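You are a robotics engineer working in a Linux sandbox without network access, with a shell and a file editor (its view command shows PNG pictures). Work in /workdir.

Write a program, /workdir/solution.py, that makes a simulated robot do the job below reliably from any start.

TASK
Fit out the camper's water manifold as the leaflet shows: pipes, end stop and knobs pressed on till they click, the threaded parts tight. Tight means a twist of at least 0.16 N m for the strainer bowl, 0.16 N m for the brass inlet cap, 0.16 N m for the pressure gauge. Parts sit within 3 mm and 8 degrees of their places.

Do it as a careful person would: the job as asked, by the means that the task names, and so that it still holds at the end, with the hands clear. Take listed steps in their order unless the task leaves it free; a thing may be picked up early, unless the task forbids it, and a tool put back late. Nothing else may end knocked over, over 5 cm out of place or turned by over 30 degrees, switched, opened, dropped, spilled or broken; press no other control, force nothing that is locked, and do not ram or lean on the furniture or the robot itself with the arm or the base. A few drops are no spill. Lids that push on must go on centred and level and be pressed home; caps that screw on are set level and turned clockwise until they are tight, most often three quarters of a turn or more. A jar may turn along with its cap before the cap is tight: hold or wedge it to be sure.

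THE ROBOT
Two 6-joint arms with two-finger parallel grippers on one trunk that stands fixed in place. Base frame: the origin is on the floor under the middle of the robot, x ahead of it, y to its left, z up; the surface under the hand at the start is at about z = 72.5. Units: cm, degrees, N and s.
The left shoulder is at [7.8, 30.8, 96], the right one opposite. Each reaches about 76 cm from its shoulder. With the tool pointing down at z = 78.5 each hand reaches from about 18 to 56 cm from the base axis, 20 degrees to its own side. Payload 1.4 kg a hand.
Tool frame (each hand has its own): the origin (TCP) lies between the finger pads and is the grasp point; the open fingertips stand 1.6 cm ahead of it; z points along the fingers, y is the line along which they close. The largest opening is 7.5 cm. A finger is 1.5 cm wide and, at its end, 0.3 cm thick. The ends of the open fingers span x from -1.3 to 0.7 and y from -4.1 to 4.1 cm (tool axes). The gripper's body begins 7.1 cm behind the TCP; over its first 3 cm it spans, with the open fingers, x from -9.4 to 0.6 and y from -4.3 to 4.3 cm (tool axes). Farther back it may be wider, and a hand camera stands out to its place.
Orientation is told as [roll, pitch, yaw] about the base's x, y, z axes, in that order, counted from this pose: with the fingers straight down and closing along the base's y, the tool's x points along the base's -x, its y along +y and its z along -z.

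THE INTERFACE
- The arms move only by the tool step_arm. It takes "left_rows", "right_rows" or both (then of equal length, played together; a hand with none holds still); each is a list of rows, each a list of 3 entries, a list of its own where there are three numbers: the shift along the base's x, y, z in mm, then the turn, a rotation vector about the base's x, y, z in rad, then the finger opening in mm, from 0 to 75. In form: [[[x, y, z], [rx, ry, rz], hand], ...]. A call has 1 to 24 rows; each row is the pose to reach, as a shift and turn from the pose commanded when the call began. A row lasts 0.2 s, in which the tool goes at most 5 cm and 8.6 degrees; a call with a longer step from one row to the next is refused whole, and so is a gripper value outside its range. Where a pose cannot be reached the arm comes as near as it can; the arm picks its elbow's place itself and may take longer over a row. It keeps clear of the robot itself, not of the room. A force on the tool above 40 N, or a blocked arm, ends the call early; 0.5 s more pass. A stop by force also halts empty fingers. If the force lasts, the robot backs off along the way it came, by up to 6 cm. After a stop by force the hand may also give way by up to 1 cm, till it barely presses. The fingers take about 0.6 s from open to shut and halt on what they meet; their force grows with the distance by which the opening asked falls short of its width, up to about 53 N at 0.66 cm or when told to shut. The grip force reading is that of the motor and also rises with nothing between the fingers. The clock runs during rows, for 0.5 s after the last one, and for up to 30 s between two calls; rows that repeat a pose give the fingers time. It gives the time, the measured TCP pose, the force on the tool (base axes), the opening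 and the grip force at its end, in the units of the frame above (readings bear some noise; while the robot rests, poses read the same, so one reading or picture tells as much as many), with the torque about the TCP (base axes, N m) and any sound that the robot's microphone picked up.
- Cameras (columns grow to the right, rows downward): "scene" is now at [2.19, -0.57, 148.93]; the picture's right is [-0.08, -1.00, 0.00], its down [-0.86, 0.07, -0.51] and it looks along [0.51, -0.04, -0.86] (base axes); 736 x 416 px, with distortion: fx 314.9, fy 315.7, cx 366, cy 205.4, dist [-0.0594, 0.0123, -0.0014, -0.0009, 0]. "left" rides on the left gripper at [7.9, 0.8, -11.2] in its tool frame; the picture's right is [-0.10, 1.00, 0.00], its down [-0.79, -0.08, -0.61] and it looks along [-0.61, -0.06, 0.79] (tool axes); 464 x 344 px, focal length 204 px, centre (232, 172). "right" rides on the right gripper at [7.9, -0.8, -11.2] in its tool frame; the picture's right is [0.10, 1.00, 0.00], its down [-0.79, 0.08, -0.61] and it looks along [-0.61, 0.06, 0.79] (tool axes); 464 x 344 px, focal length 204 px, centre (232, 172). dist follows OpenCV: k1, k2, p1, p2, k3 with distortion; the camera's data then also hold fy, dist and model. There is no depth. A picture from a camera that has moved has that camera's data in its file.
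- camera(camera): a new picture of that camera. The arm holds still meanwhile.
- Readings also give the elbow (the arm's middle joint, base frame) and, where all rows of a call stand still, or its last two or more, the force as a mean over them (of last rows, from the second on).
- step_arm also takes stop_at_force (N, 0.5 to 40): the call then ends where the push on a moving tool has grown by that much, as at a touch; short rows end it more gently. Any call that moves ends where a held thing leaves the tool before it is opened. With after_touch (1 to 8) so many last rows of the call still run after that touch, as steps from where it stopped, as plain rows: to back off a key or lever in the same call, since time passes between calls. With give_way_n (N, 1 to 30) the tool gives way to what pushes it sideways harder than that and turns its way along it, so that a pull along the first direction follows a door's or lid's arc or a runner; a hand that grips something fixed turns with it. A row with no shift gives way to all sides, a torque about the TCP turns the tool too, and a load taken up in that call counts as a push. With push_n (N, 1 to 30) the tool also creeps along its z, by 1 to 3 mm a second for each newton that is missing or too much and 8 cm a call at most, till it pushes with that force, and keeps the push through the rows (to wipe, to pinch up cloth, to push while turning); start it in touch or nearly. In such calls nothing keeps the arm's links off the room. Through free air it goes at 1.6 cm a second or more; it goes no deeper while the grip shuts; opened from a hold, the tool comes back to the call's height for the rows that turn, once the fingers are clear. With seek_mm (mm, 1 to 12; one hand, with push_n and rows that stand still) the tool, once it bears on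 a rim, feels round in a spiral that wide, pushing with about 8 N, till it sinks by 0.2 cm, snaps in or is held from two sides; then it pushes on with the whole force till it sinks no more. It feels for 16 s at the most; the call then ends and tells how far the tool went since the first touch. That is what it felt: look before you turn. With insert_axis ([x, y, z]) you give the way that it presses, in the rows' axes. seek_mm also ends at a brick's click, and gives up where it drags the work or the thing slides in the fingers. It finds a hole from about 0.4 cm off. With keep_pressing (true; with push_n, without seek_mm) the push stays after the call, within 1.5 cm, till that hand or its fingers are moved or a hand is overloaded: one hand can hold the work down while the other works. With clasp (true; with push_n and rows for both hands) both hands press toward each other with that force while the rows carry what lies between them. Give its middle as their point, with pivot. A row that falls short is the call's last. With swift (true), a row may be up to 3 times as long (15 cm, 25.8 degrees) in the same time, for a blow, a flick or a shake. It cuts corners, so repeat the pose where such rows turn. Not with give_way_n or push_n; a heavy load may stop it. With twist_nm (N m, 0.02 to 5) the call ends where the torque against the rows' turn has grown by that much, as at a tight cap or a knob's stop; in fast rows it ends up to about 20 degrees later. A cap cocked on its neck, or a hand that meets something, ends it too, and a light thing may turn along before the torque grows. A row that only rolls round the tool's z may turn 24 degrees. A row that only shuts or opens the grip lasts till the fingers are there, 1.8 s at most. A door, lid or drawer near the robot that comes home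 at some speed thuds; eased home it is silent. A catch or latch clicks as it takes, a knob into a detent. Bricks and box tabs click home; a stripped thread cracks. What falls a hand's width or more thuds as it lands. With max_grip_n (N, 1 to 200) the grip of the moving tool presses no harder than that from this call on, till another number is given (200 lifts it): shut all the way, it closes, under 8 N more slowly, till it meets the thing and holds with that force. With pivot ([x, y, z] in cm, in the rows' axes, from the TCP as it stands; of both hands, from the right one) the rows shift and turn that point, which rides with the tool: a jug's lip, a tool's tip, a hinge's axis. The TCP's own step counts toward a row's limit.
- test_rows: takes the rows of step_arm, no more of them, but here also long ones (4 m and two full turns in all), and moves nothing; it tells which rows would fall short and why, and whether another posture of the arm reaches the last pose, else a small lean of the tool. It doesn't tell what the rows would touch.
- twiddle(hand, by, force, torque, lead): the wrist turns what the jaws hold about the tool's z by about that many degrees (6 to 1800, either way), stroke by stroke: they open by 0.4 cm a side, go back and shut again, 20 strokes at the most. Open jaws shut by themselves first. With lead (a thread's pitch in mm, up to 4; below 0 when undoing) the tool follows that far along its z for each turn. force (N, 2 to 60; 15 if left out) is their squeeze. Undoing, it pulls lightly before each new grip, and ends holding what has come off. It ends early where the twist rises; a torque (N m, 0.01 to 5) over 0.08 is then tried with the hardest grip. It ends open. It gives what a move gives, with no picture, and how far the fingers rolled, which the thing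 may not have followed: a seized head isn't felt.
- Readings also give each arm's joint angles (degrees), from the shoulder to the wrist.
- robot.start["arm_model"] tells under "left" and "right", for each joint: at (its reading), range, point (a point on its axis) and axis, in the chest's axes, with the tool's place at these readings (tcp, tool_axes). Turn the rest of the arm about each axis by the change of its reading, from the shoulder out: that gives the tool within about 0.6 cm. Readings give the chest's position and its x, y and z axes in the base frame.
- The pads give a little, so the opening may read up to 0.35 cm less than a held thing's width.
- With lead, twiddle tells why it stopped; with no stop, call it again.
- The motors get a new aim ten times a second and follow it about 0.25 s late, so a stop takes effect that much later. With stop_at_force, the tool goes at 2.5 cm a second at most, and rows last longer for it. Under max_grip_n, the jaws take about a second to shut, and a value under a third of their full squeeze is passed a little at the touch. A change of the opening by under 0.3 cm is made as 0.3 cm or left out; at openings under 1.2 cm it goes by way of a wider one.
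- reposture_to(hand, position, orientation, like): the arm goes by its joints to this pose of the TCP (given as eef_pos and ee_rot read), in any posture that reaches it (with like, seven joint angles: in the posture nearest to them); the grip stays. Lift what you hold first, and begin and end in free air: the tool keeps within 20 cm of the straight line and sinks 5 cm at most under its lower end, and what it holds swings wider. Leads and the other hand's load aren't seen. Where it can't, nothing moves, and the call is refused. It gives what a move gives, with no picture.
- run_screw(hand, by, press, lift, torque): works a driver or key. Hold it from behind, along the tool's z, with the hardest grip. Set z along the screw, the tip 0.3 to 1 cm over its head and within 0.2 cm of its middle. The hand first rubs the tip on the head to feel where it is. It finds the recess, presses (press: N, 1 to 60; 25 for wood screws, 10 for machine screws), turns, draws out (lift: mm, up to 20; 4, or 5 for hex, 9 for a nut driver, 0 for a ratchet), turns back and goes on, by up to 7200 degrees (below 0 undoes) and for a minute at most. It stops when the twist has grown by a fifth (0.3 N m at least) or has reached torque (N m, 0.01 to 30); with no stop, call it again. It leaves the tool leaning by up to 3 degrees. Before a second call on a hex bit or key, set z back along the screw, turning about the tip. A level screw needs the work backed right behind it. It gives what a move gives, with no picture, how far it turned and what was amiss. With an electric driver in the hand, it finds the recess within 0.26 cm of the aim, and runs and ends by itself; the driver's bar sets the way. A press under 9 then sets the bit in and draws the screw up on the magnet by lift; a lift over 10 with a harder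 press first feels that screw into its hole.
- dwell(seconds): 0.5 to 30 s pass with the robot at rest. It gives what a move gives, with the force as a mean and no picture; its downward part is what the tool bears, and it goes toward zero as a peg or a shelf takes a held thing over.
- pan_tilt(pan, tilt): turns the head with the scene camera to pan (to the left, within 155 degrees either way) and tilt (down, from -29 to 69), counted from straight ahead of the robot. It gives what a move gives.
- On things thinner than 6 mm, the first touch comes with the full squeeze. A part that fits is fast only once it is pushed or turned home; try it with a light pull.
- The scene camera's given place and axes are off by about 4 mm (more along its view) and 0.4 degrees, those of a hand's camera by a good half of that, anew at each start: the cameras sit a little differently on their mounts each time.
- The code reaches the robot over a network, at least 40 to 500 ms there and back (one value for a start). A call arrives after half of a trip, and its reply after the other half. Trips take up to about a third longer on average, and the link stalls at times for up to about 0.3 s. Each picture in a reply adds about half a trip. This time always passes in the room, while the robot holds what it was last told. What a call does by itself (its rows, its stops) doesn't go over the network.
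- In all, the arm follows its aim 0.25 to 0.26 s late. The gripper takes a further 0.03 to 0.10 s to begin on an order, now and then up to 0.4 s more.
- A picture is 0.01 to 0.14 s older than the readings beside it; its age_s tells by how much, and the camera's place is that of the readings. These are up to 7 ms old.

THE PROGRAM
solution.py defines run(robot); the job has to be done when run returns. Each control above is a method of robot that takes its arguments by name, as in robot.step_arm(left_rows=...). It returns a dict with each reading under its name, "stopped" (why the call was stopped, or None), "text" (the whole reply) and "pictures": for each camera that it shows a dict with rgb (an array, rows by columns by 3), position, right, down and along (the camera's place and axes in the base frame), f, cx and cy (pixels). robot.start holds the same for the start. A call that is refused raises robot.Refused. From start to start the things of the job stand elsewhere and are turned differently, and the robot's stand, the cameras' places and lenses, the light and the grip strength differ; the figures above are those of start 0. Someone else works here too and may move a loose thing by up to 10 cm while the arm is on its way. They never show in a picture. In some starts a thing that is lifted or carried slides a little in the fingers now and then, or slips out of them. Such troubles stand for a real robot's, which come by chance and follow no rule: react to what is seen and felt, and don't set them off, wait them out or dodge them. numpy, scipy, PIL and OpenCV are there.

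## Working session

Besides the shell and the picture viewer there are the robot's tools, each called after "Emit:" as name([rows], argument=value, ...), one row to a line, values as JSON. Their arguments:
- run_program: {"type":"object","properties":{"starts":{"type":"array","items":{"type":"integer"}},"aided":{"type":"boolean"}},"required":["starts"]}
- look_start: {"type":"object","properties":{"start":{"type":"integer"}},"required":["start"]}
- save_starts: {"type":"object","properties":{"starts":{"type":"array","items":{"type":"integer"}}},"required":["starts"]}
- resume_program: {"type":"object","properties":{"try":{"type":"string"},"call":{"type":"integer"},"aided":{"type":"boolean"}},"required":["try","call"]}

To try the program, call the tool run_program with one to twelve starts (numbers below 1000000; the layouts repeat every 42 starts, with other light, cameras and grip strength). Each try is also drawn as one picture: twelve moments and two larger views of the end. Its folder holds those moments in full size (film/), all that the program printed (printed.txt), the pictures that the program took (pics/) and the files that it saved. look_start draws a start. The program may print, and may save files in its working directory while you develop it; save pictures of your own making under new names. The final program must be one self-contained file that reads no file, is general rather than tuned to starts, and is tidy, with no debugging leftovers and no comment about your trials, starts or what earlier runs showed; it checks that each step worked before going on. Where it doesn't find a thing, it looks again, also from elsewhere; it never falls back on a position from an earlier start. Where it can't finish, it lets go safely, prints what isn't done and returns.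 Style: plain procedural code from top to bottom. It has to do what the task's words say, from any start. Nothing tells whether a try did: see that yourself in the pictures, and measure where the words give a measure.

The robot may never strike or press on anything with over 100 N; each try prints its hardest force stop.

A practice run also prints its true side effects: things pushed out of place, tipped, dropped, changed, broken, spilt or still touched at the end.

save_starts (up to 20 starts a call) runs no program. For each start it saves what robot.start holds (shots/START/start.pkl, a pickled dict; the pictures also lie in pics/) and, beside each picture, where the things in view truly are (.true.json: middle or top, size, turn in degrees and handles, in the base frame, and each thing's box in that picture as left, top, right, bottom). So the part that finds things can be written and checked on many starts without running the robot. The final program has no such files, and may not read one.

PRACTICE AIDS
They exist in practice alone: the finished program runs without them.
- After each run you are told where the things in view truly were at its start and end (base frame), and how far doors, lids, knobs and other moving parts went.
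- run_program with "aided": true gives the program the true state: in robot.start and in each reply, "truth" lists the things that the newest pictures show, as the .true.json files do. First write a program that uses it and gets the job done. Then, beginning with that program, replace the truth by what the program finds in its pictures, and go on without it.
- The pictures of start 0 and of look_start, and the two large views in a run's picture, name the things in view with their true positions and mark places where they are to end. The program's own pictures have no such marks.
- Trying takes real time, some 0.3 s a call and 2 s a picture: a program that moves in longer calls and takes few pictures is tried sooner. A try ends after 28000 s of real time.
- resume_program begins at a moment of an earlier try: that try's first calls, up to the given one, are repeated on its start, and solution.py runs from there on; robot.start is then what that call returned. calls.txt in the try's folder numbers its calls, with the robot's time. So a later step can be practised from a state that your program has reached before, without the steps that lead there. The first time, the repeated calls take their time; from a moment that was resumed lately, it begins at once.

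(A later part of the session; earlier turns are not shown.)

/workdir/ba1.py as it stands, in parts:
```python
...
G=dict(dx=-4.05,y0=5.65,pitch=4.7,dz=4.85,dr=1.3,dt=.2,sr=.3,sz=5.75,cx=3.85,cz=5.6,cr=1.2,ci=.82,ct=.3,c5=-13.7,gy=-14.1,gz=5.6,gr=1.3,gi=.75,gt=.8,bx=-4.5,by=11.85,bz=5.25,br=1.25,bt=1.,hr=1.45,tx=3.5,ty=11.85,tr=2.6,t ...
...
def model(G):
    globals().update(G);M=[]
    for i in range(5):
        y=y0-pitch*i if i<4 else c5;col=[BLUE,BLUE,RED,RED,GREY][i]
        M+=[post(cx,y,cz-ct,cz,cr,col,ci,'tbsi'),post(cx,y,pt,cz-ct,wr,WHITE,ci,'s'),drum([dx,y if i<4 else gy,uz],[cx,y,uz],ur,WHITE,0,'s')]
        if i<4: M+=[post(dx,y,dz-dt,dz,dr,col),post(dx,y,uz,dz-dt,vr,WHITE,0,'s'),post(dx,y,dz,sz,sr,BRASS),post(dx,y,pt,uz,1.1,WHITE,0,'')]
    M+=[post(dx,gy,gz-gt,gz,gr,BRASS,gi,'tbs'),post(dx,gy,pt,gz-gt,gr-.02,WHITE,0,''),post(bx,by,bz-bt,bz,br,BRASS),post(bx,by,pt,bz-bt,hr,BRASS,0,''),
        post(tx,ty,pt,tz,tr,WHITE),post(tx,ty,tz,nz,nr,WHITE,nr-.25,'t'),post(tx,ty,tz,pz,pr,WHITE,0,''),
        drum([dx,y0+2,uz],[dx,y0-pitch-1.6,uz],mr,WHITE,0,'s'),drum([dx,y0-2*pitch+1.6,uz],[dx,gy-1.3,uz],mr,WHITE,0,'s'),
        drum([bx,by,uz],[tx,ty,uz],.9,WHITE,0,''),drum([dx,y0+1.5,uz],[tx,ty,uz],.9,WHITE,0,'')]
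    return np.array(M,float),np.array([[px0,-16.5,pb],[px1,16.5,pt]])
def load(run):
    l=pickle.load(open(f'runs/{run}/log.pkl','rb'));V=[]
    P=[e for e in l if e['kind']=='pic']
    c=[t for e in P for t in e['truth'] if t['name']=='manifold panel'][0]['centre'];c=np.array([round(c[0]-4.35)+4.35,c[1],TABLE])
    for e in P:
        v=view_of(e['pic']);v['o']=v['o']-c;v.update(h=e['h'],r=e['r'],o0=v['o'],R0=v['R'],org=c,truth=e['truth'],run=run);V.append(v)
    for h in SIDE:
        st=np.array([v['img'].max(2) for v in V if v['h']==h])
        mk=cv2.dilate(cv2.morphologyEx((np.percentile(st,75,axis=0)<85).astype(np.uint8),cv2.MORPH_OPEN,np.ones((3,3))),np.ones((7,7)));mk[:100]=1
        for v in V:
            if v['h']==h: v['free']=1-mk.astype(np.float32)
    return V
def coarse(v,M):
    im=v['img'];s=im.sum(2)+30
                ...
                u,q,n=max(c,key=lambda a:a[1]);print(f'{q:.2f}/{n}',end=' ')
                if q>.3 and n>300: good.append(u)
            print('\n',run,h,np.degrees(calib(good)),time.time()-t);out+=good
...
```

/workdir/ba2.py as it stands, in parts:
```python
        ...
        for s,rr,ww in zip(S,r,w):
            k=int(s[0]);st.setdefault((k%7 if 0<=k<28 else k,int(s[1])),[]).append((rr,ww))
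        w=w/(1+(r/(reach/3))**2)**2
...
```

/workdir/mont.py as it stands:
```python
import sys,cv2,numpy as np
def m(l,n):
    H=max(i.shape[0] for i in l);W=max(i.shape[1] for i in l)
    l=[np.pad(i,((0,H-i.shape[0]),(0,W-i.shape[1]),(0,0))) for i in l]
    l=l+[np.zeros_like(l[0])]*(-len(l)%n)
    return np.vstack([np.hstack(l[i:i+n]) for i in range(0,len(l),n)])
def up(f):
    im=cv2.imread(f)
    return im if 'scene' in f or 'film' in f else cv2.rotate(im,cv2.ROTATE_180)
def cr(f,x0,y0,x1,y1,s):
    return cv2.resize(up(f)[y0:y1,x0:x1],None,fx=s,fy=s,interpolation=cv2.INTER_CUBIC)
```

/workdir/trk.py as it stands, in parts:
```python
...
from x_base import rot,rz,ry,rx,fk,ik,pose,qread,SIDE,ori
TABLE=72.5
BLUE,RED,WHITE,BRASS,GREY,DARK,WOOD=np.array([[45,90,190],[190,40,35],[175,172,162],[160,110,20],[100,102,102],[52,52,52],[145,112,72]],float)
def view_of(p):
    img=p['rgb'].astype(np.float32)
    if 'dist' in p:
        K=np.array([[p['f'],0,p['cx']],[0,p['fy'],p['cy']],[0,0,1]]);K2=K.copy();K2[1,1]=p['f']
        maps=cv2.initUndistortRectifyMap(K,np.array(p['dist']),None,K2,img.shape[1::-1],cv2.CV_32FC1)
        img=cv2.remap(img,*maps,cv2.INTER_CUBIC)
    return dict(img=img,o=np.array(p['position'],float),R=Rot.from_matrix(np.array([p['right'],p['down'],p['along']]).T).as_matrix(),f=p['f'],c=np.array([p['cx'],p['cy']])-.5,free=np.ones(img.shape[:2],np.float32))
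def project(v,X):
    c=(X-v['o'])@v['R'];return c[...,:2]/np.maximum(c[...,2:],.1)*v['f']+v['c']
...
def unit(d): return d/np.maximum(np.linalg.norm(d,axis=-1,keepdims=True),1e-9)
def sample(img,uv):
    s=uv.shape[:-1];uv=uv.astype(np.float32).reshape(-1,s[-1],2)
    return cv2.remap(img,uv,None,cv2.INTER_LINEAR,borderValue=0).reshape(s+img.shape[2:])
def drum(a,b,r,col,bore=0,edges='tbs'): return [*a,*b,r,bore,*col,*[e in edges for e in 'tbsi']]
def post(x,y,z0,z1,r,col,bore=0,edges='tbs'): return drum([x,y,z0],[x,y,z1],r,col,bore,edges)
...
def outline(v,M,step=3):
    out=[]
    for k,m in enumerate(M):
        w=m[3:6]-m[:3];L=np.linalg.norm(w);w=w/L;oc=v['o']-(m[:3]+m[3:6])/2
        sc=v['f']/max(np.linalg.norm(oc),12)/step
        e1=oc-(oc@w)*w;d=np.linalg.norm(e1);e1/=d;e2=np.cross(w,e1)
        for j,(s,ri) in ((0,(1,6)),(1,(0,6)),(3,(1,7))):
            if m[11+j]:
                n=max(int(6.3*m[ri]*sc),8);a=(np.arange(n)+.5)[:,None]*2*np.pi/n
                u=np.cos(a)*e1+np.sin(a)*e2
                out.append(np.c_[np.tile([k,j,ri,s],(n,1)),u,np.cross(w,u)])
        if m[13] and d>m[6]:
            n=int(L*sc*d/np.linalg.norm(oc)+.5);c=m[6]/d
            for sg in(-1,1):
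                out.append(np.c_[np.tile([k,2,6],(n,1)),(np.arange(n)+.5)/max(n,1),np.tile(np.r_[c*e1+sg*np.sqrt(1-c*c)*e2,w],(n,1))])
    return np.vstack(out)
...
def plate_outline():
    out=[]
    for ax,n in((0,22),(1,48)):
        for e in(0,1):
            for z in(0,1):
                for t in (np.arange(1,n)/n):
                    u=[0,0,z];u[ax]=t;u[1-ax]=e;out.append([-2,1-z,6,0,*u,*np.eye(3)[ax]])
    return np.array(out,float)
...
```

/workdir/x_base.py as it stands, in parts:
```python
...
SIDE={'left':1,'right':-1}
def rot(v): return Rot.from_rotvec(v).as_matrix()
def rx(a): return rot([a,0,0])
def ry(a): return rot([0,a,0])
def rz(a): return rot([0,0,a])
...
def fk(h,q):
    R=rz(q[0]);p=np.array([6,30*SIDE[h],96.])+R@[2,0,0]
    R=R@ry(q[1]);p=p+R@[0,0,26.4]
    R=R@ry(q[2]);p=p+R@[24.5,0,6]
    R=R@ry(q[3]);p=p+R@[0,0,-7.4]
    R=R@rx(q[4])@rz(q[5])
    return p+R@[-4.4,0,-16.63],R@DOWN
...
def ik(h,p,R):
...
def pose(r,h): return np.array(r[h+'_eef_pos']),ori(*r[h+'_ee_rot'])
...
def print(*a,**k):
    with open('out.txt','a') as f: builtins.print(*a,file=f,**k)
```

View /workdir/tmp/m.png

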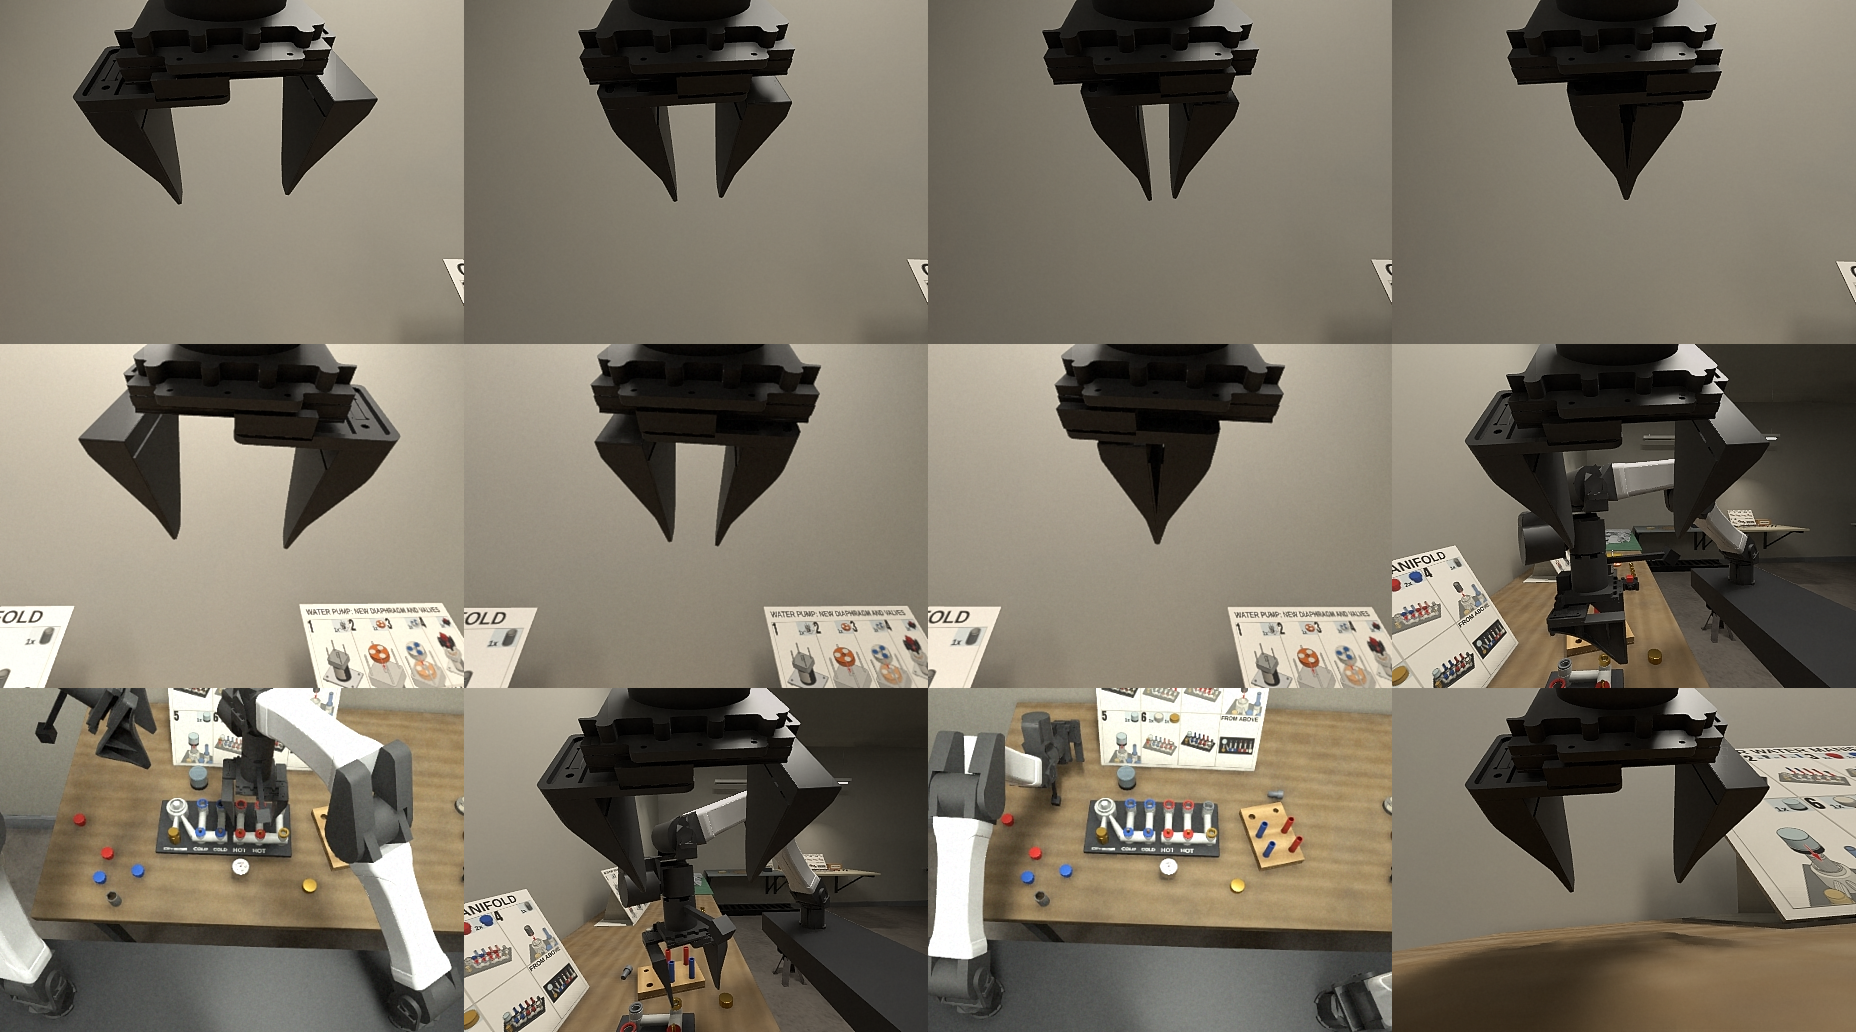

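```bash
cd /workdir; cat > fing.py <<'E'
from trk import *
np.set_printoptions(precision=2,suppress=True,linewidth=170)
l=pickle.load(open('runs/006_start21/log.pkl','rb'))
P=[e for e in l if e['kind']=='pic']
def tv(e):
    v=view_of(e['pic']);p,R=pose(e['r'],e['h']);v['o']=R.T@(v['o']-p);v['R']=R.T@v['R'];v['w']=e['r'][e['h']+'_width'];return v
for base in(0,6):
  V=[tv(P[base+i]) for i in range(3)];o=V[0]['o'];print(o,V[0]['R'].T.ravel())
  for a in [27,28,29,29.5,30,30.5,31,32,33,35,37,40,43,46,49,52,55,57]:
    d=np.array([-np.sin(np.radians(a)),0,np.cos(np.radians(a))]);s=np.arange(-.9,.9,.001);E=[]
    for v in V:
        g=sample(v['img'].max(2),project(v,o+d+s[:,None]*[0,1,0]));k=g<np.percentile(g,90)*.5
        E.append(s[:-1][k[1:]!=k[:-1]])
    if all(len(e)==4 for e in E):
        E=np.array(E);w=np.array([v['w']/2 for v in V]);out=[]
        for j in range(4):
            sg=-1 if j<2 else 1;t,y=np.linalg.lstsq(np.c_[E[:,j],-np.ones(3)*sg],sg*w-o[1],rcond=None)[0]
            X=o+t*d;out.append(np.array([X[0],y,X[2]]))
        print(a,*out)
from mont import m
cv2.imwrite('tmp/m.png',m([cv2.resize((255*(P[i]['pic']['rgb'][::-1,::-1,::-1][170:340,130:300]/255)**.6).astype(np.uint8),None,fx=4,fy=4,interpolation=cv2.INTER_CUBIC) for i in(12,14)],2))
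E
python3 fing.py
```

```text
[  7.98   0.79 -11.16] [-0.1   1.    0.   -0.79 -0.08 -0.61 -0.61 -0.06  0.79]
32 [ 1.89 -0.25 -1.4 ] [ 0.55 -0.17  0.74] [-0.74  0.13  2.8 ] [0.7  0.28 0.5 ]
33 [ 1.9  -0.18 -1.8 ] [ 0.4  -0.21  0.52] [-1.15  0.12  2.91] [0.66 0.37 0.12]
35 [ 1.85 -0.03 -2.4 ] [ 0.18 -0.3  -0.01] [-1.5   0.09  2.38] [ 0.73  0.5  -0.8 ]
37 [ 2.01  0.04 -3.22] [-0.15 -0.31 -0.36] [-1.9   0.1   1.96] [ 0.95  0.6  -1.83]
40 [ 2.    0.39 -4.02] [-0.7  -0.28 -0.8 ] [-2.57  0.12  1.42] [ 1.01  0.97 -2.85]
43 [ 1.93  0.75 -4.67] [-1.13 -0.26 -1.38] [-2.78  0.07  0.38] [ 1.01  1.33 -3.68]
46 [ 1.89  1.06 -5.27] [-1.57 -0.24 -1.93] [-3.32  0.11 -0.24] [ 0.99  1.66 -4.4 ]
49 [ 1.84  1.35 -5.82] [-1.98 -0.25 -2.5 ] [-4.12  0.17 -0.64] [ 0.89  1.99 -4.99]
52 [ 1.62  1.73 -6.18] [-2.48 -0.2  -2.98] [-4.5   0.19 -1.4 ] [ 0.5   2.31 -5.31]
55 [ 1.48  1.85 -6.6 ] [-2.83 -0.19 -3.59] [-5.15  0.25 -1.96] [ 0.45  2.35 -5.89]
[  7.88  -0.77 -11.14] [ 0.1   1.   -0.   -0.79  0.08 -0.61 -0.61  0.06  0.79]
30 [ 1.28 -0.07  0.3 ] [ 1.51 -0.32 -0.11] [0.03 0.64 2.46] [-0.25  1.05  2.94]
30.5 [ 1.29 -0.03  0.05] [ 1.29 -0.34  0.05] [-0.21  0.63  2.6 ] [-0.26  1.11  2.68]
31 [ 1.27  0.02 -0.13] [ 1.07 -0.32  0.19] [-0.44  0.66  2.7 ] [-0.18  1.11  2.28]
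32 [ 1.23  0.11 -0.5 ] [ 0.79 -0.31  0.2 ] [-0.76  0.65  2.68] [-0.2   1.21  1.79]
33 [ 1.23  0.19 -0.9 ] [ 0.55 -0.32  0.15] [-1.18  0.7   2.82] [-0.22  1.31  1.34]
35 [ 1.21  0.33 -1.6 ] [ 0.21 -0.33 -0.18] [-1.62  0.68  2.42] [-0.12  1.41  0.29]
37 [ 1.13  0.57 -2.18] [-0.17 -0.32 -0.45] [-1.98  0.68  1.94] [-0.16  1.67 -0.46]
40 [ 1.11  0.96 -3.07] [-0.67 -0.31 -0.95] [-2.56  0.67  1.31] [-0.08  2.07 -1.65]
43 [ 1.14  1.3  -3.91] [-1.08 -0.3  -1.53] [-3.22  0.73  0.77] [-0.03  2.43 -2.66]
46 [ 1.04  1.66 -4.53] [-1.52 -0.27 -2.06] [-3.63  0.72 -0.03] [ 0.02  2.74 -3.55]
49 [ 1.1   1.89 -5.25] [-1.98 -0.24 -2.57] [-4.31  0.8  -0.54] [ 0.12  2.97 -4.4 ]
52 [ 0.99  2.08 -5.76] [-2.48 -0.2  -3.05] [-4.76  0.79 -1.26] [ 0.12  3.25 -5.08]
```

View /workdir/tmp/m.png

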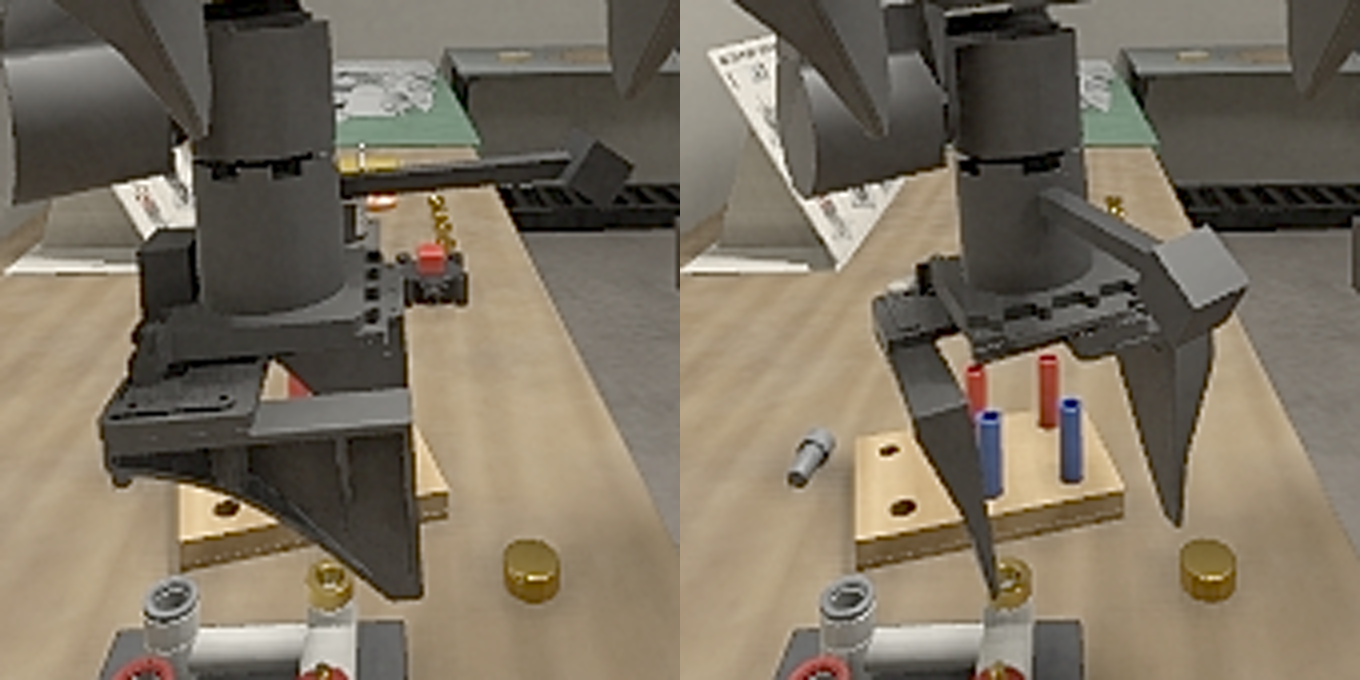

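```bash
cd /workdir; cat > fing2.py <<'E'
from trk import *
np.set_printoptions(precision=2,suppress=True,linewidth=170)
l=pickle.load(open('runs/006_start21/log.pkl','rb'))
P=[e for e in l if e['kind']=='pic']
def tv(e):
    v=view_of(e['pic']);p,R=pose(e['r'],e['h']);v['o']=R.T@(v['o']-p);v['R']=R.T@v['R'];v['w']=e['r'][e['h']+'_width'];return v
for e in P[:12]:
    v=tv(e);out=[]
    for z in(1,-1,-4):
        s=np.arange(-9,9,.01)
        g=sample(v['img'].max(2),project(v,np.array([.7,0,z])+s[:,None]*[0,1,0]));k=g<np.percentile(g,90)*.5
        out.append(s[:-1][k[1:]!=k[:-1]])
    print(e['h'],v['w'],e['pic']['age_s'],v['o'],*out)
E
python3 fing2.py
```

```text
left 7.49 0.04 [  7.98   0.79 -11.16] [-4.19 -3.64  3.5   3.97] [-4.55 -3.07  3.13  4.34] [-5.79 -2.48  2.78  5.56]
left 4.99 0.045 [  7.97   0.78 -11.16] [-2.94 -2.46  2.34  2.72] [-3.3  -2.01  2.11  3.08] [-4.53 -1.6   1.95  4.31]
left 3.0 0.023 [  7.96   0.8  -11.16] [-1.9  -1.5   1.42  1.76] [-2.26 -1.17  1.34  2.11] [-3.48 -0.9   1.29  3.32]
left 1.48 0.024 [  7.95   0.81 -11.17] [-1.16 -0.77  0.67  1.01] [-1.51 -0.57  0.71  1.38] [-2.74 -0.37  0.76  2.59]
left 0.0 0.049 [  7.97   0.79 -11.16] [-0.35  0.14] [-0.72  0.5 ] [-1.92  1.72]
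left 7.49 0.026 [  7.98   0.79 -11.15] [-4.18 -3.64  3.5   3.96] [-4.54 -3.06  3.13  4.34] [-5.78 -2.47  2.78  5.56]
right 7.49 0.055 [  7.88  -0.77 -11.14] [-3.98 -3.6   3.8   4.24] [-4.35 -3.2   3.16  4.61] [-5.55 -2.83  2.54  5.82]
right 4.99 0.036 [  7.88  -0.76 -11.14] [-2.71 -2.37  2.58  3.  ] [-3.08 -2.15  2.13  3.36] [-4.27 -1.94  1.67  4.56]
right 3.0 0.028 [  7.89  -0.75 -11.14] [-1.7  -1.37  1.63  2.  ] [-2.06 -1.29  1.29  2.36] [-3.27 -1.24  1.    3.56]
right 1.48 0.029 [  7.89  -0.75 -11.15] [-0.95 -0.64  0.89  1.24] [-1.32 -0.67  0.66  1.6 ] [-2.51 -0.71  0.47  2.79]
right 0.0 0.034 [  7.89  -0.74 -11.16] [-0.09  0.36] [-0.45  0.72] [-1.63  1.91]
right 7.49 0.024 [  7.89  -0.72 -11.15] [-3.95 -3.55  3.84  4.32] [-4.32 -3.16  3.21  4.68] [-5.53 -2.79  2.6   5.89]
```

```bash
cd /workdir; cat >> trk.py <<'E'
FINGER=np.array([[.7,0,1.6],[.7,.25,1.6],[-.2,0,1.6],[.7,.6,-.7],[.7,0,-.7],[-2.45,0,-.7],[.7,2.75,-6],[.7,0,-6],[-4.5,0,-2.8],[-9.4,0,-5.5]])
def finger_mask(v,p,R,width):
    m=np.zeros(v['img'].shape[:2],np.uint8)
    hulls=[(part+[0,width/2,0])*[1,s,1] for s in(-1,1) for part in(FINGER[:6],FINGER[3:])]+[np.array([[x,y,z] for x,z in((.7,-5.7),(.7,-10),(-9,-10)) for y in(-7,7)])]
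    for X in hulls: cv2.fillConvexPoly(m,cv2.convexHull(np.round(project(v,p+X@R.T)).astype(np.int32)),1)
    return 1-cv2.dilate(m,np.ones((7,7))).astype(np.float32)
E
python3 - <<'E'
s=open('ba1.py').read()
i=s.index("    for h in SIDE:\n        st=");j=s.index("    return V\n")
s=s[:i]+"""    for v in V:
        if v['h']!='scene':
            p,R=pose(v['r'],v['h']);v['free']=finger_mask(v,p-c,R,v['r'][v['h']+'_width'])
"""+s[j:]
s=s.replace("q>.3 and n>300","q>.45 and n>150")
s=s.replace("drum([dx,y if i<4 else gy,uz],[cx,y,uz]","drum([dx,y,uz],[cx,y,uz]")
s=s.replace("post(cx,y,pt,cz-ct,wr,WHITE,ci,'s')","post(cx,y,3.1,cz-ct,wr,WHITE,ci,'s'),post(cx,y,pt,3.1,lr,WHITE,0,'sb')").replace("G=dict(","G=dict(lr=1.15,")
s=s.replace("post(dx,y,pt,uz,1.1,WHITE,0,'')","post(dx,y,pt,uz,.9,WHITE,0,'')").replace("post(tx,ty,tz,pz,pr,WHITE,0,'')","post(tx,ty,tz,pz,pr,WHITE,0,'t')")
open('ba1.py','w').write(s)
s=open('ba2.py').read().replace("k%7 if 0<=k<28","k%8 if 0<=k<32")
open('ba2.py','w').write(s)
import json;G=json.load(open('G.json'));G['pz']=5.1;json.dump(G,open('G.json','w'))
E
python3 ba1.py >/dev/null; python3 ba2.py >/dev/null;  python3 ba1.py; python3 ba2.py
```

```text
0.75/310 0.74/541 0.73/261 0.77/537 0.68/724 0.79/447 0.74/461 0.74/471 0.73/621 0.81/388 0.72/333 0.76/686 0.77/212 0.70/98 0.70/246 0.57/38 0.00/0 0.77/353 
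 005_start3 left [-0.59  0.04  0.51  0.    1.85 -2.3 ] 0.23834538459777832
0.73/367 0.68/507 0.67/235 0.65/642 0.59/699 0.73/500 0.73/606 0.69/621 0.69/651 0.61/575 0.67/465 0.71/647 0.64/330 0.84/68 0.67/237 0.50/2 0.00/0 0.73/419 
 005_start3 right [-0.55  1.28 -0.59  1.27  0.61  2.99] 0.27727699279785156
0.74/344 0.76/525 0.23/167 0.78/577 0.65/686 0.81/456 0.75/494 0.71/514 0.72/615 0.80/410 0.70/426 0.72/630 0.76/215 0.76/121 0.45/165 0.88/8 0.00/0 0.72/361 
 005_start17 left [-0.06 -2.86  5.38 -5.82 -0.62  1.18] 0.25959229469299316
0.76/343 0.72/565 0.68/215 0.66/567 0.61/752 0.73/495 0.69/547 0.70/623 0.65/667 0.69/517 0.68/427 0.65/721 0.07/290 0.76/108 0.75/302 0.25/31 0.00/0 0.70/385 
 005_start17 right [-2.    3.68 -4.07  4.67  1.41 -1.76] 0.2593991756439209
0.73/320 0.68/640 0.77/476 0.75/482 0.66/468 0.68/650 0.78/365 0.66/318 0.70/666 0.74/48 0.67/188 0.42/27 0.95/21 0.70/274 
 005_start8 left [-0.09 -0.5   2.06 -1.3   0.87  5.4 ] 0.2242574691772461
0.60/364 0.61/535 0.58/452 0.50/676 0.55/592 0.54/592 0.50/660 0.49/625 0.62/485 0.48/466 0.51/708 0.48/245 0.47/91 0.58/302 0.41/68 0.25/35 0.43/276 
 005_start8 right [-0.39  0.74  0.78 -1.39  0.09 -6.51] 0.25222134590148926
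0.6850191860640993 0.026516563099893264
0.6865113338607353 0.008175590647632727
0.6868947678693735 0.019887686796732026
0.6864390181367998 0.005435977989648105
0.685561668296223 0.003876040826066138
0.6857846575860871 0.0022697022100075367
0.6851506802329318 0.003440283961845661
{'lr': 1.306, 'dx': -3.793, 'y0': 5.529, 'pitch': 4.717, 'dz': 4.392, 'dr': 1.236, 'dt': 0.275, 'sr': 0.369, 'sz': 5.264, 'cx': 4.035, 'cz': 4.891, 'cr': 1.303, 'ci': 0.81, 'ct': 0.239, 'c5': -13.539, 'gy': -14.047, 'gz': 5.378, 'gr': 1.182, 'gi': 0.75, 'gt': 0.921, 'bx': -4.178, 'by': 11.832, 'bz': 4.747, 'br': 1.247, 'bt': 1.0, 'hr': 1.45, 'tx': 3.62, 'ty': 11.842, 'tr': 2.602, 'tz': 3.708, 'nr': 1.952, 'nz': 4.57, 'pr': 0.741, 'pz': 5.126, 'ur': 0.914, 'uz': 2.076, 'mr': 1.18, 'wr': 1.323, 'vr': 1.304, 'px0': -7.571, 'px1': 7.571, 'pt': 0.901, 'pb': 0.0}
(-2, 0) 2600 0.92 med 0.01 mad 0.13 | (-2, 1) 1493 0.91 med -0.01 mad 0.07 | (0, 0) 3413 0.90 med -0.15 mad 0.25 | (0, 1) 2943 0.97 med 0.04 mad 0.18 | (0, 2) 306 0.81 med -0.12 mad 0.30 | (0, 3) 3736 0.90 med 0.03 mad 0.44 | (1, 2) 945 0.47 med -0.00 mad 0.14 | (2, 1) 1594 0.31 med 0.21 mad 0.26 | (2, 2) 606 0.70 med -0.04 mad 0.19 | (3, 2) 5112 0.87 med 0.01 mad 0.13 | (4, 0) 2580 0.91 med 0.06 mad 0.29 | (4, 1) 2285 0.99 med -0.01 mad 0.12 | (4, 2) 279 0.76 med -0.02 mad 0.19 | (5, 2) 301 0.93 med -0.02 mad 0.30 | (6, 0) 868 0.79 med 0.11 mad 0.47 | (6, 1) 888 0.54 med 0.30 mad 0.31 | (6, 2) 786 0.70 med 0.00 mad 0.27 | (32, 0) 687 0.39 med -0.02 mad 0.18 | (32, 1) 546 0.85 med -0.08 mad 0.16 | (32, 2) 42 0.29 med 0.10 mad 0.13 | (32, 3) 490 0.65 med 0.11 mad 0.44 | (33, 2) 163 0.60 med 0.02 mad 0.20 | (34, 1) 250 0.43 med 0.22 mad 0.28 | (34, 2) 73 0.79 med -0.12 mad 0.16 | (35, 2) 934 0.90 med 0.01 mad 0.13 | (36, 0) 518 0.59 med -0.03 mad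 0.20 | (36, 1) 430 0.93 med 0.04 mad 0.16 | (36, 2) 102 0.45 med 0.03 mad 0.20 | (38, 0) 499 0.60 med 0.01 mad 0.33 | (38, 2) 57 0.32 med -0.22 mad 0.54 | (40, 0) 763 0.93 med -0.01 mad 0.11 | (40, 1) 450 0.73 med 0.09 mad 0.12 | (40, 2) 10 1.00 med 0.11 mad 0.26 | (41, 0) 639 0.88 med -0.02 mad 0.10 | (42, 0) 275 0.86 med 0.01 mad 0.27 | (43, 2) 579 0.62 med 0.14 mad 0.42 | (44, 2) 957 0.63 med 0.01 mad 0.36 | [0.76 0.74 0.73 0.77 0.68 0.78 0.74 0.74 0.73 0.81 0.72 0.75 0.77 0.7  0.77 0.74 0.68 0.67 0.65 0.59 0.73 0.73 0.69 0.69 0.73 0.67 0.71 0.64 0.67 0.74 0.77 0.76 0.78
 0.65 0.81 0.75 0.71 0.72 0.81 0.7  0.72 0.77 0.5  0.72 0.76 0.72 0.68 0.66 0.61 0.72 0.69 0.7  0.65 0.69 0.68 0.65 0.75 0.7  0.73 0.68 0.78 0.75 0.66 0.68 0.77 0.67
 0.7  0.67 0.7  0.59 0.61 0.58 0.5  0.55 0.54 0.5  0.49 0.6  0.47 0.51 0.48 0.58]
```

View /workdir/tmp/m.png

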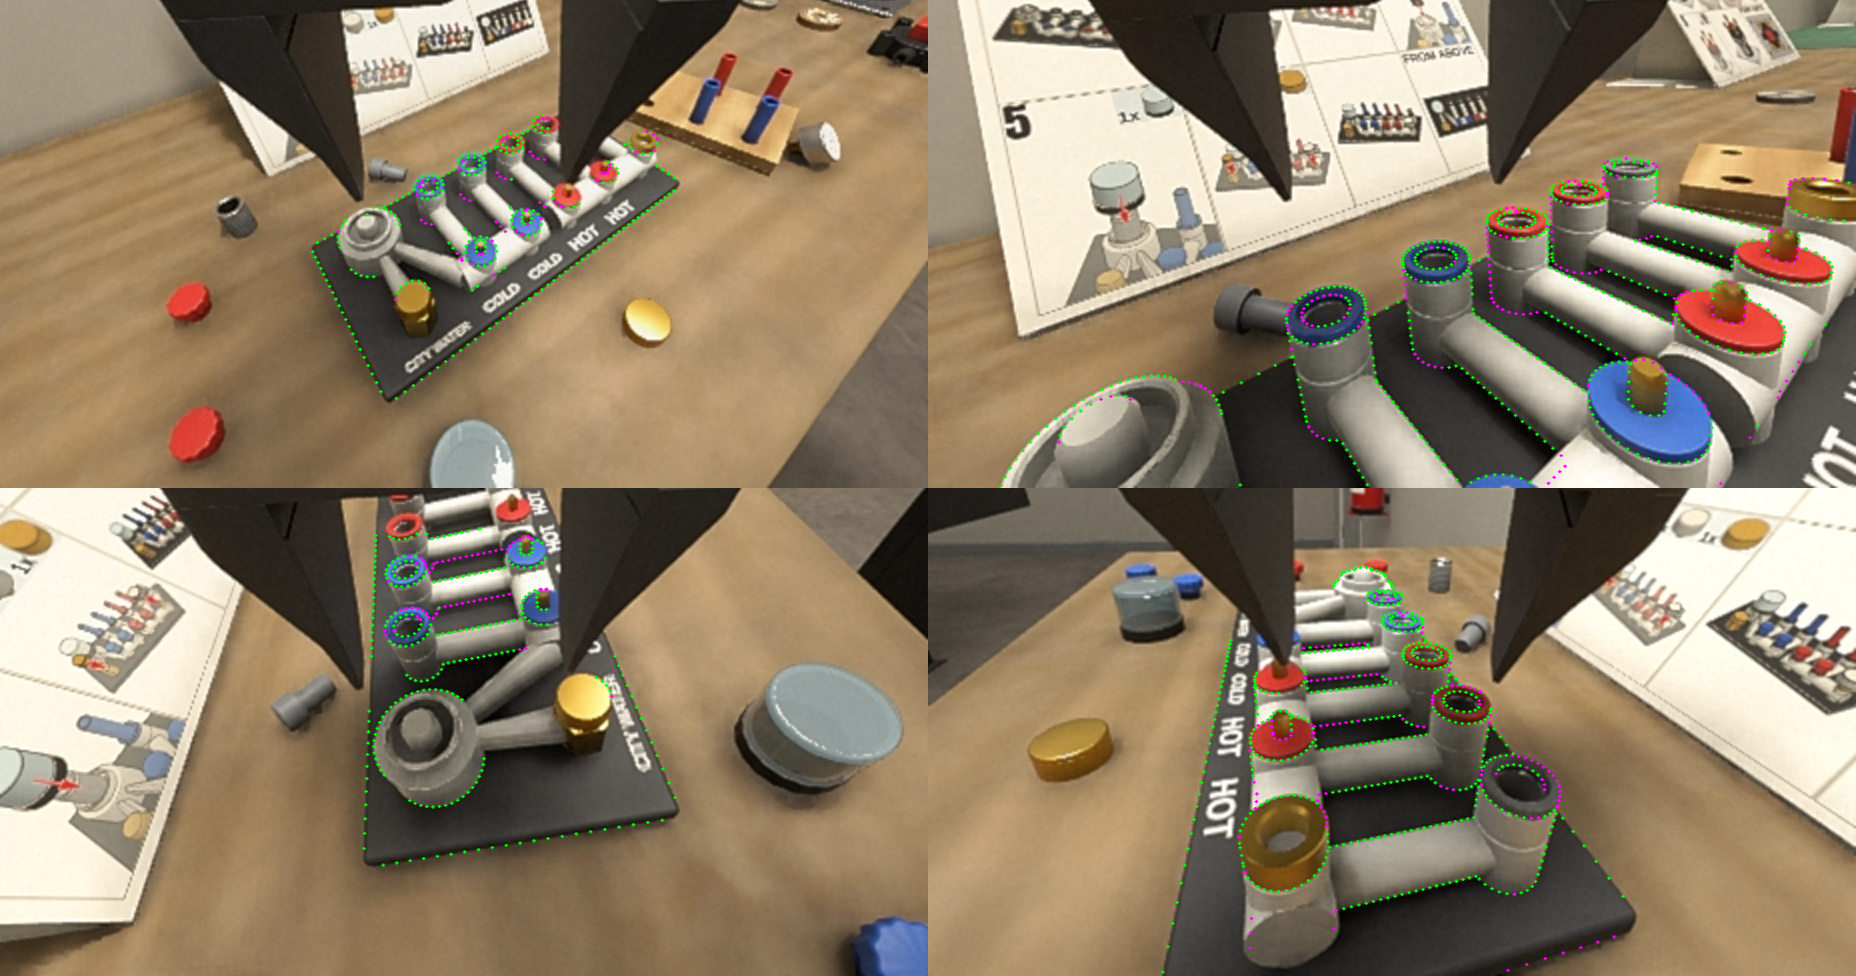

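```bash
cd /workdir; python3 - <<'E'
s=open('trk.py').read()
s=s.replace("""                out.append(np.c_[np.tile([k,j,ri,s],(n,1)),u,np.cross(w,u)])
""","""                t=np.cross(w,u);up=w*(2*s-1);uo=u if ri==6 else -u
                n3=unit(np.cross(t,m[:3]+s*L*w+u*m[ri]-v['o']));n3*=np.sign((n3*(uo+up)).sum(1))[:,None]
                cut=ROUND*np.maximum((n3*(uo+up)).sum(1)-1,0)
                out.append(np.c_[np.tile([k,j,ri,s],(n,1)),u-n3*cut[:,None]/m[ri],t])
""").replace("TABLE=72.5","TABLE=72.5;ROUND=.09")
s=s.replace("u=[0,0,z];u[ax]=t;u[1-ax]=e","u=[0,0,.06+.88*z];u[ax]=t;u[1-ax]=e+(1-2*e)*.05/(33,15.2)[ax]")
open('trk.py','w').write(s)
s=open('ba1.py').read()
s=s.replace("drum([dx,y0+2,uz],[dx,y0-pitch-1.6,uz],mr","drum([dx,y0+2,mz],[dx,y0-pitch-1.6,mz],mr").replace("drum([dx,y0-2*pitch+1.6,uz],[dx,gy-1.3,uz]","drum([dx,y0-2*pitch+1.6,mz],[dx,gy-1.3,mz]").replace("G=dict(","G=dict(mz=2.2,")
s=s.replace("lr,WHITE,0,'sb'","lr,WHITE,0,'s'").replace("gr,BRASS,gi,'tbs'","gr,BRASS,gi,'tbs'")
open('ba1.py','w').write(s)
E
echo "pickle.dump(V,open('V.pkl','wb'))" >> ba2.py; python3 ba2.py | cut -c1-1500 | tail -6
cat > cal1.py <<'E'
from ba1 import *
np.set_printoptions(precision=2,suppress=True,linewidth=170)
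V=pickle.load(open('V.pkl','rb'))
def gravity(h,q):
    def U(q):
        R=rz(q[0])@ry(q[1]);a=R@[0,0,26.4];R=R@ry(q[2]);b=a+R@[24.5,0,6];R=R@ry(q[3]);c=b+R@[0,0,-7.4];m=b+R@[3,0,-6];R=R@rx(q[4])@rz(q[5]);d=c+R@[0,0,-6]
        return (1.2*a[2]/2+.9*(a[2]+b[2])/2+.45*m[2]+.35*c[2]+.6*d[2])*.098
    return np.array([(U(q+1e-4*e)-U(q))*-1e4 for e in np.eye(6)])
def pred(v,x):
    h=v['h'];p,R=pose(v['r'],h);q=v['q']
    dq=x[:6]+x[12:18]*v['g']+x[18:24]*v['lag']+x[27:33]*(q-v['qm'])
    p2,R2=fk(h,q+dq);D=R2@R.T
    return D@(v['o0']+v['org']-p)+p2-v['org']+R2@x[6:9]+x[24:27],rot(R2@x[9:12])@D@v['R0']
for run in ['005_start3','005_start17','005_start8']:
  l=pickle.load(open(f'runs/{run}/log.pkl','rb'))
  for h in SIDE:
    W=[v for v in V if v['run']==run and v['h']==h]
    for v in W:
        v['q']=ik(h,*pose(v['r'],h));v['g']=gravity(h,v['q'])
        c=[e['cmd'] for e in l if e['kind']=='move' and e['r']['time_s']==v['r']['time_s']][0]
        v['lag']=np.tanh((ik(h,*c)-v['q'])/.002)
    for v in W:v['qm']=np.mean([u['q'] for u in W],0)
    for name,sg,sl,ss in[('offs',1e-6,1e-6,1e-6),('grav',.01,1e-6,1e-6),('lag',.01,.01,1e-6),('scale',.01,.01,.02)]:
        sig=np.r_[[.05]*6,[.2]*3,[.004]*3,[sg]*6,[sl]*6,[.1]*3,[ss]*6]
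        def res(x):
            r=[]
            for v in W:
                o,R=pred(v,x);a=v['R'][:,2]*14;r+=[(o+R[:,2]*14-v['o']-a),Rot.from_matrix(R@v['R'].T).as_rotvec()*20]
            return np.r_[np.concatenate(r),x/sig*.07]
        s=least_squares(res,np.zeros(33),x_scale=sig);r=s.fun[:-33].reshape(-1,6)
        print(run,h,name,r.std(0)*[10,10,10,2.86,2.86,2.86],*([np.degrees(s.x[:6]),s.x[6:9],np.degrees(s.x[13:17]),'lag',np.degrees(s.x[18:24])] if name=='lag' else [s.x[27:]*100] if name=='scale' else []))
E
python3 cal1.py
```

```text
0.7023836026002654 0.014188239449443616
0.7024383063877959 0.03225728418883129
{'mz': 2.407, 'lr': 1.316, 'dx': -3.787, 'y0': 5.526, 'pitch': 4.718, 'dz': 4.36, 'dr': 1.238, 'dt': 0.386, 'sr': 0.38, 'sz': 4.947, 'cx': 4.039, 'cz': 4.862, 'cr': 1.296, 'ci': 0.84, 'ct': 0.108, 'c5': -13.546, 'gy': -14.05, 'gz': 5.567, 'gr': 1.191, 'gi': 0.75, 'gt': 1.044, 'bx': -4.193, 'by': 11.846, 'bz': 4.452, 'br': 1.284, 'bt': 1.0, 'hr': 1.45, 'tx': 3.626, 'ty': 11.841, 'tr': 2.613, 'tz': 3.75, 'nr': 1.965, 'nz': 4.675, 'pr': 0.817, 'pz': 5.189, 'ur': 0.915, 'uz': 2.103, 'mr': 1.314, 'wr': 1.323, 'vr': 1.278, 'px0': -7.571, 'px1': 7.571, 'pt': 0.942, 'pb': 0.0}
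(0, 0) 558 0.75 med -0.01 mad 0.16 | (0, 1) 542 0.71 med 0.00 mad 0.15 | (0, 3) 2162 0.90 med 0.00 mad 0.20 | (1, 2) 983 0.44 med 0.01 mad 0.12 | (2, 2) 660 0.74 med -0.01 mad 0.13 | (3, 2) 4995 0.88 med 0.01 mad 0.12 | (4, 0) 480 0.96 med -0.01 mad 0.18 | (4, 1) 235 0.99 med 0.12 mad 0.24 | (4, 2) 265 0.87 med 0.00 mad 0.13 | (5, 2) 112 0.98 med 0.02 mad 0.11 | (6, 0) 114 0.75 med -0.15 mad 0.21 | (6, 1) 127 0.51 med 0.32 mad 0.32 | (6, 2) 546 0.62 med 0.00 mad 0.14 | (32, 0) 128 0.28 med -0.18 mad 0.31 | (32, 1) 106 0.24 med -0.55 mad 0.58 | (32, 3) 397 0.70 med -0.07 mad 0.15 | (33, 2) 167 0.57 med 0.02 mad 0.17 | (34, 2) 79 0.81 med -0.07 mad 0.12 | (35, 2) 910 0.92 med 0.01 mad 0.12 | (36, 0) 97 0.56 med -0.02 mad 0.16 | (36, 1) 44 0.61 med 0.04 mad 0.24 | (36, 2) 119 0.47 med 0.01 mad 0.18 | (38, 0) 68 0.69 med -0.06 mad 0.29 | (38, 2) 59 0.29 med 0.00 mad 0.17 | (40, 0) 190 0.98 med -0.01 mad 0.09 | (40, 1) 45 0.87 med -0.01 mad 0.11 | (40, 2) 10 1.00 med -0.03 mad 0.10 | (41, 0) 31 1.00 med 0.03 mad 0.10 | (42, 0) 53 0.94 med 0.03 mad 0.50 | (43, 2) 617 0.91 med 0.02 mad 0.12 | (44, 2) 996 0.96 med 0.00 mad 0.11 | [0.76 0.69 0.76 0.8  0.74 0.82 0.79 0.69 0.7  0.82 0.63 0.76 0.81 0.73 0.8  0.76 0.68 0.63 0.62 0.68 0.78 0.77 0.68 0.69 0.76 0.63 0.74 0.68 0.59 0.76 0.67 0.74 0.82
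 0.69 0.79 0.78 0.65 0.69 0.79 0.64 0.75 0.82 0.64 0.66 0.79 0.72 0.61 0.68 0.71 0.82 0.74 0.75 0.67 0.77 0.68 0.71 0.71 0.8  0.7  0.71 0.84 0.82 0.66 0.67 0.79 0.61
 0.71 0.73 0.57 0.68 0.72 0.56 0.56 0.68 0.59 0.55 0.51 0.74 0.54 0.55 0.47 0.6 ]
005_start3 left offs [0.94 1.1  0.83 0.38 0.34 0.13]
005_start3 left grav [0.91 1.09 0.84 0.35 0.33 0.12]
005_start3 left lag [0.9  0.75 0.67 0.34 0.31 0.13] [-0.59 -0.86 -0.75 -0.25  1.92 -2.37] [ 0.38  0.09 -0.  ] [0.04 0.31 0.09 0.78] lag [-0.12 -0.09  0.02 -0.01 -0.13  0.01]
005_start3 left scale [0.92 0.62 0.69 0.32 0.31 0.11] [-0.44 -0.08  0.31 -0.42 -2.56  0.36]
005_start3 right offs [0.74 1.11 0.69 0.2  0.26 0.14]
005_start3 right grav [0.7  1.14 0.62 0.19 0.27 0.13]
005_start3 right lag [0.55 0.5  0.49 0.17 0.25 0.11] [-0.54  1.55 -1.31  1.05  0.6   3.01] [ 0.49 -0.1  -0.04] [-0.05  0.16 -0.05  0.45] lag [-0.18 -0.04  0.03 -0.03  0.02  0.04]
005_start3 right scale [0.58 0.41 0.48 0.15 0.24 0.12] [-0.34 -0.05  0.69  1.01 -1.49  0.19]
005_start17 left offs [1.11 1.08 0.78 0.31 0.34 0.35]
005_start17 left grav [1.1  1.11 0.76 0.27 0.28 0.35]
005_start17 left lag [1.03 1.04 0.73 0.29 0.27 0.33] [ 0.58 -3.39  2.08 -4.58 -0.93  0.58] [-0.07  0.09  0.21] [ 0.11  0.32 -0.02  0.64] lag [-0.07 -0.05 -0.05 -0.1  -0.13 -0.1 ]
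005_start17 left scale [0.89 0.64 0.78 0.27 0.25 0.24] [ 2.34  1.8  -0.94  0.14 -1.97  0.1 ]
005_start17 right offs [0.75 1.77 1.01 0.2  0.34 0.13]
005_start17 right grav [0.77 1.8  0.96 0.18 0.32 0.14]
005_start17 right lag [0.74 1.46 0.77 0.23 0.34 0.1 ] [-1.31  2.84 -3.06  3.15  1.15 -2.41] [ 0.07 -0.12  0.06] [-0.08  0.36  0.33  0.24] lag [-0.13 -0.02  0.1   0.14  0.23 -0.02]
005_start17 right scale [0.95 1.   0.74 0.18 0.3  0.19] [-1.74 -3.08  1.46  1.91 -0.56 -0.15]
005_start8 left offs [0.56 1.26 0.81 0.33 0.17 0.14]
005_start8 left grav [0.56 1.22 0.67 0.28 0.21 0.13]
005_start8 left lag [0.62 0.7  0.56 0.28 0.21 0.05] [-0.06 -1.21  1.05 -0.76  0.93  5.25] [ 0.3  -0.2   0.15] [0.07 0.01 0.21 0.44] lag [-0.14 -0.04 -0.   -0.01 -0.13  0.03]
005_start8 left scale [0.59 0.54 0.58 0.25 0.21 0.06] [ 0.33  1.27  0.42  0.58 -1.63  0.17]
005_start8 right offs [1.32 1.34 1.25 0.3  0.5  0.17]
005_start8 right grav [1.18 1.31 1.19 0.24 0.41 0.16]
005_start8 right lag [1.17 1.11 1.01 0.19 0.41 0.14] [-0.13 -2.74  0.06 -0.64 -0.4  -6.73] [ 0.03 -0.01  0.96] [0.17 0.17 0.46 0.12] lag [-0.06 -0.05  0.05  0.05 -0.19 -0.01]
005_start8 right scale [1.16 1.02 0.92 0.2  0.4  0.13] [ 1.02 -1.42 -0.16 -0.05 -0.79 -0.09]
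```

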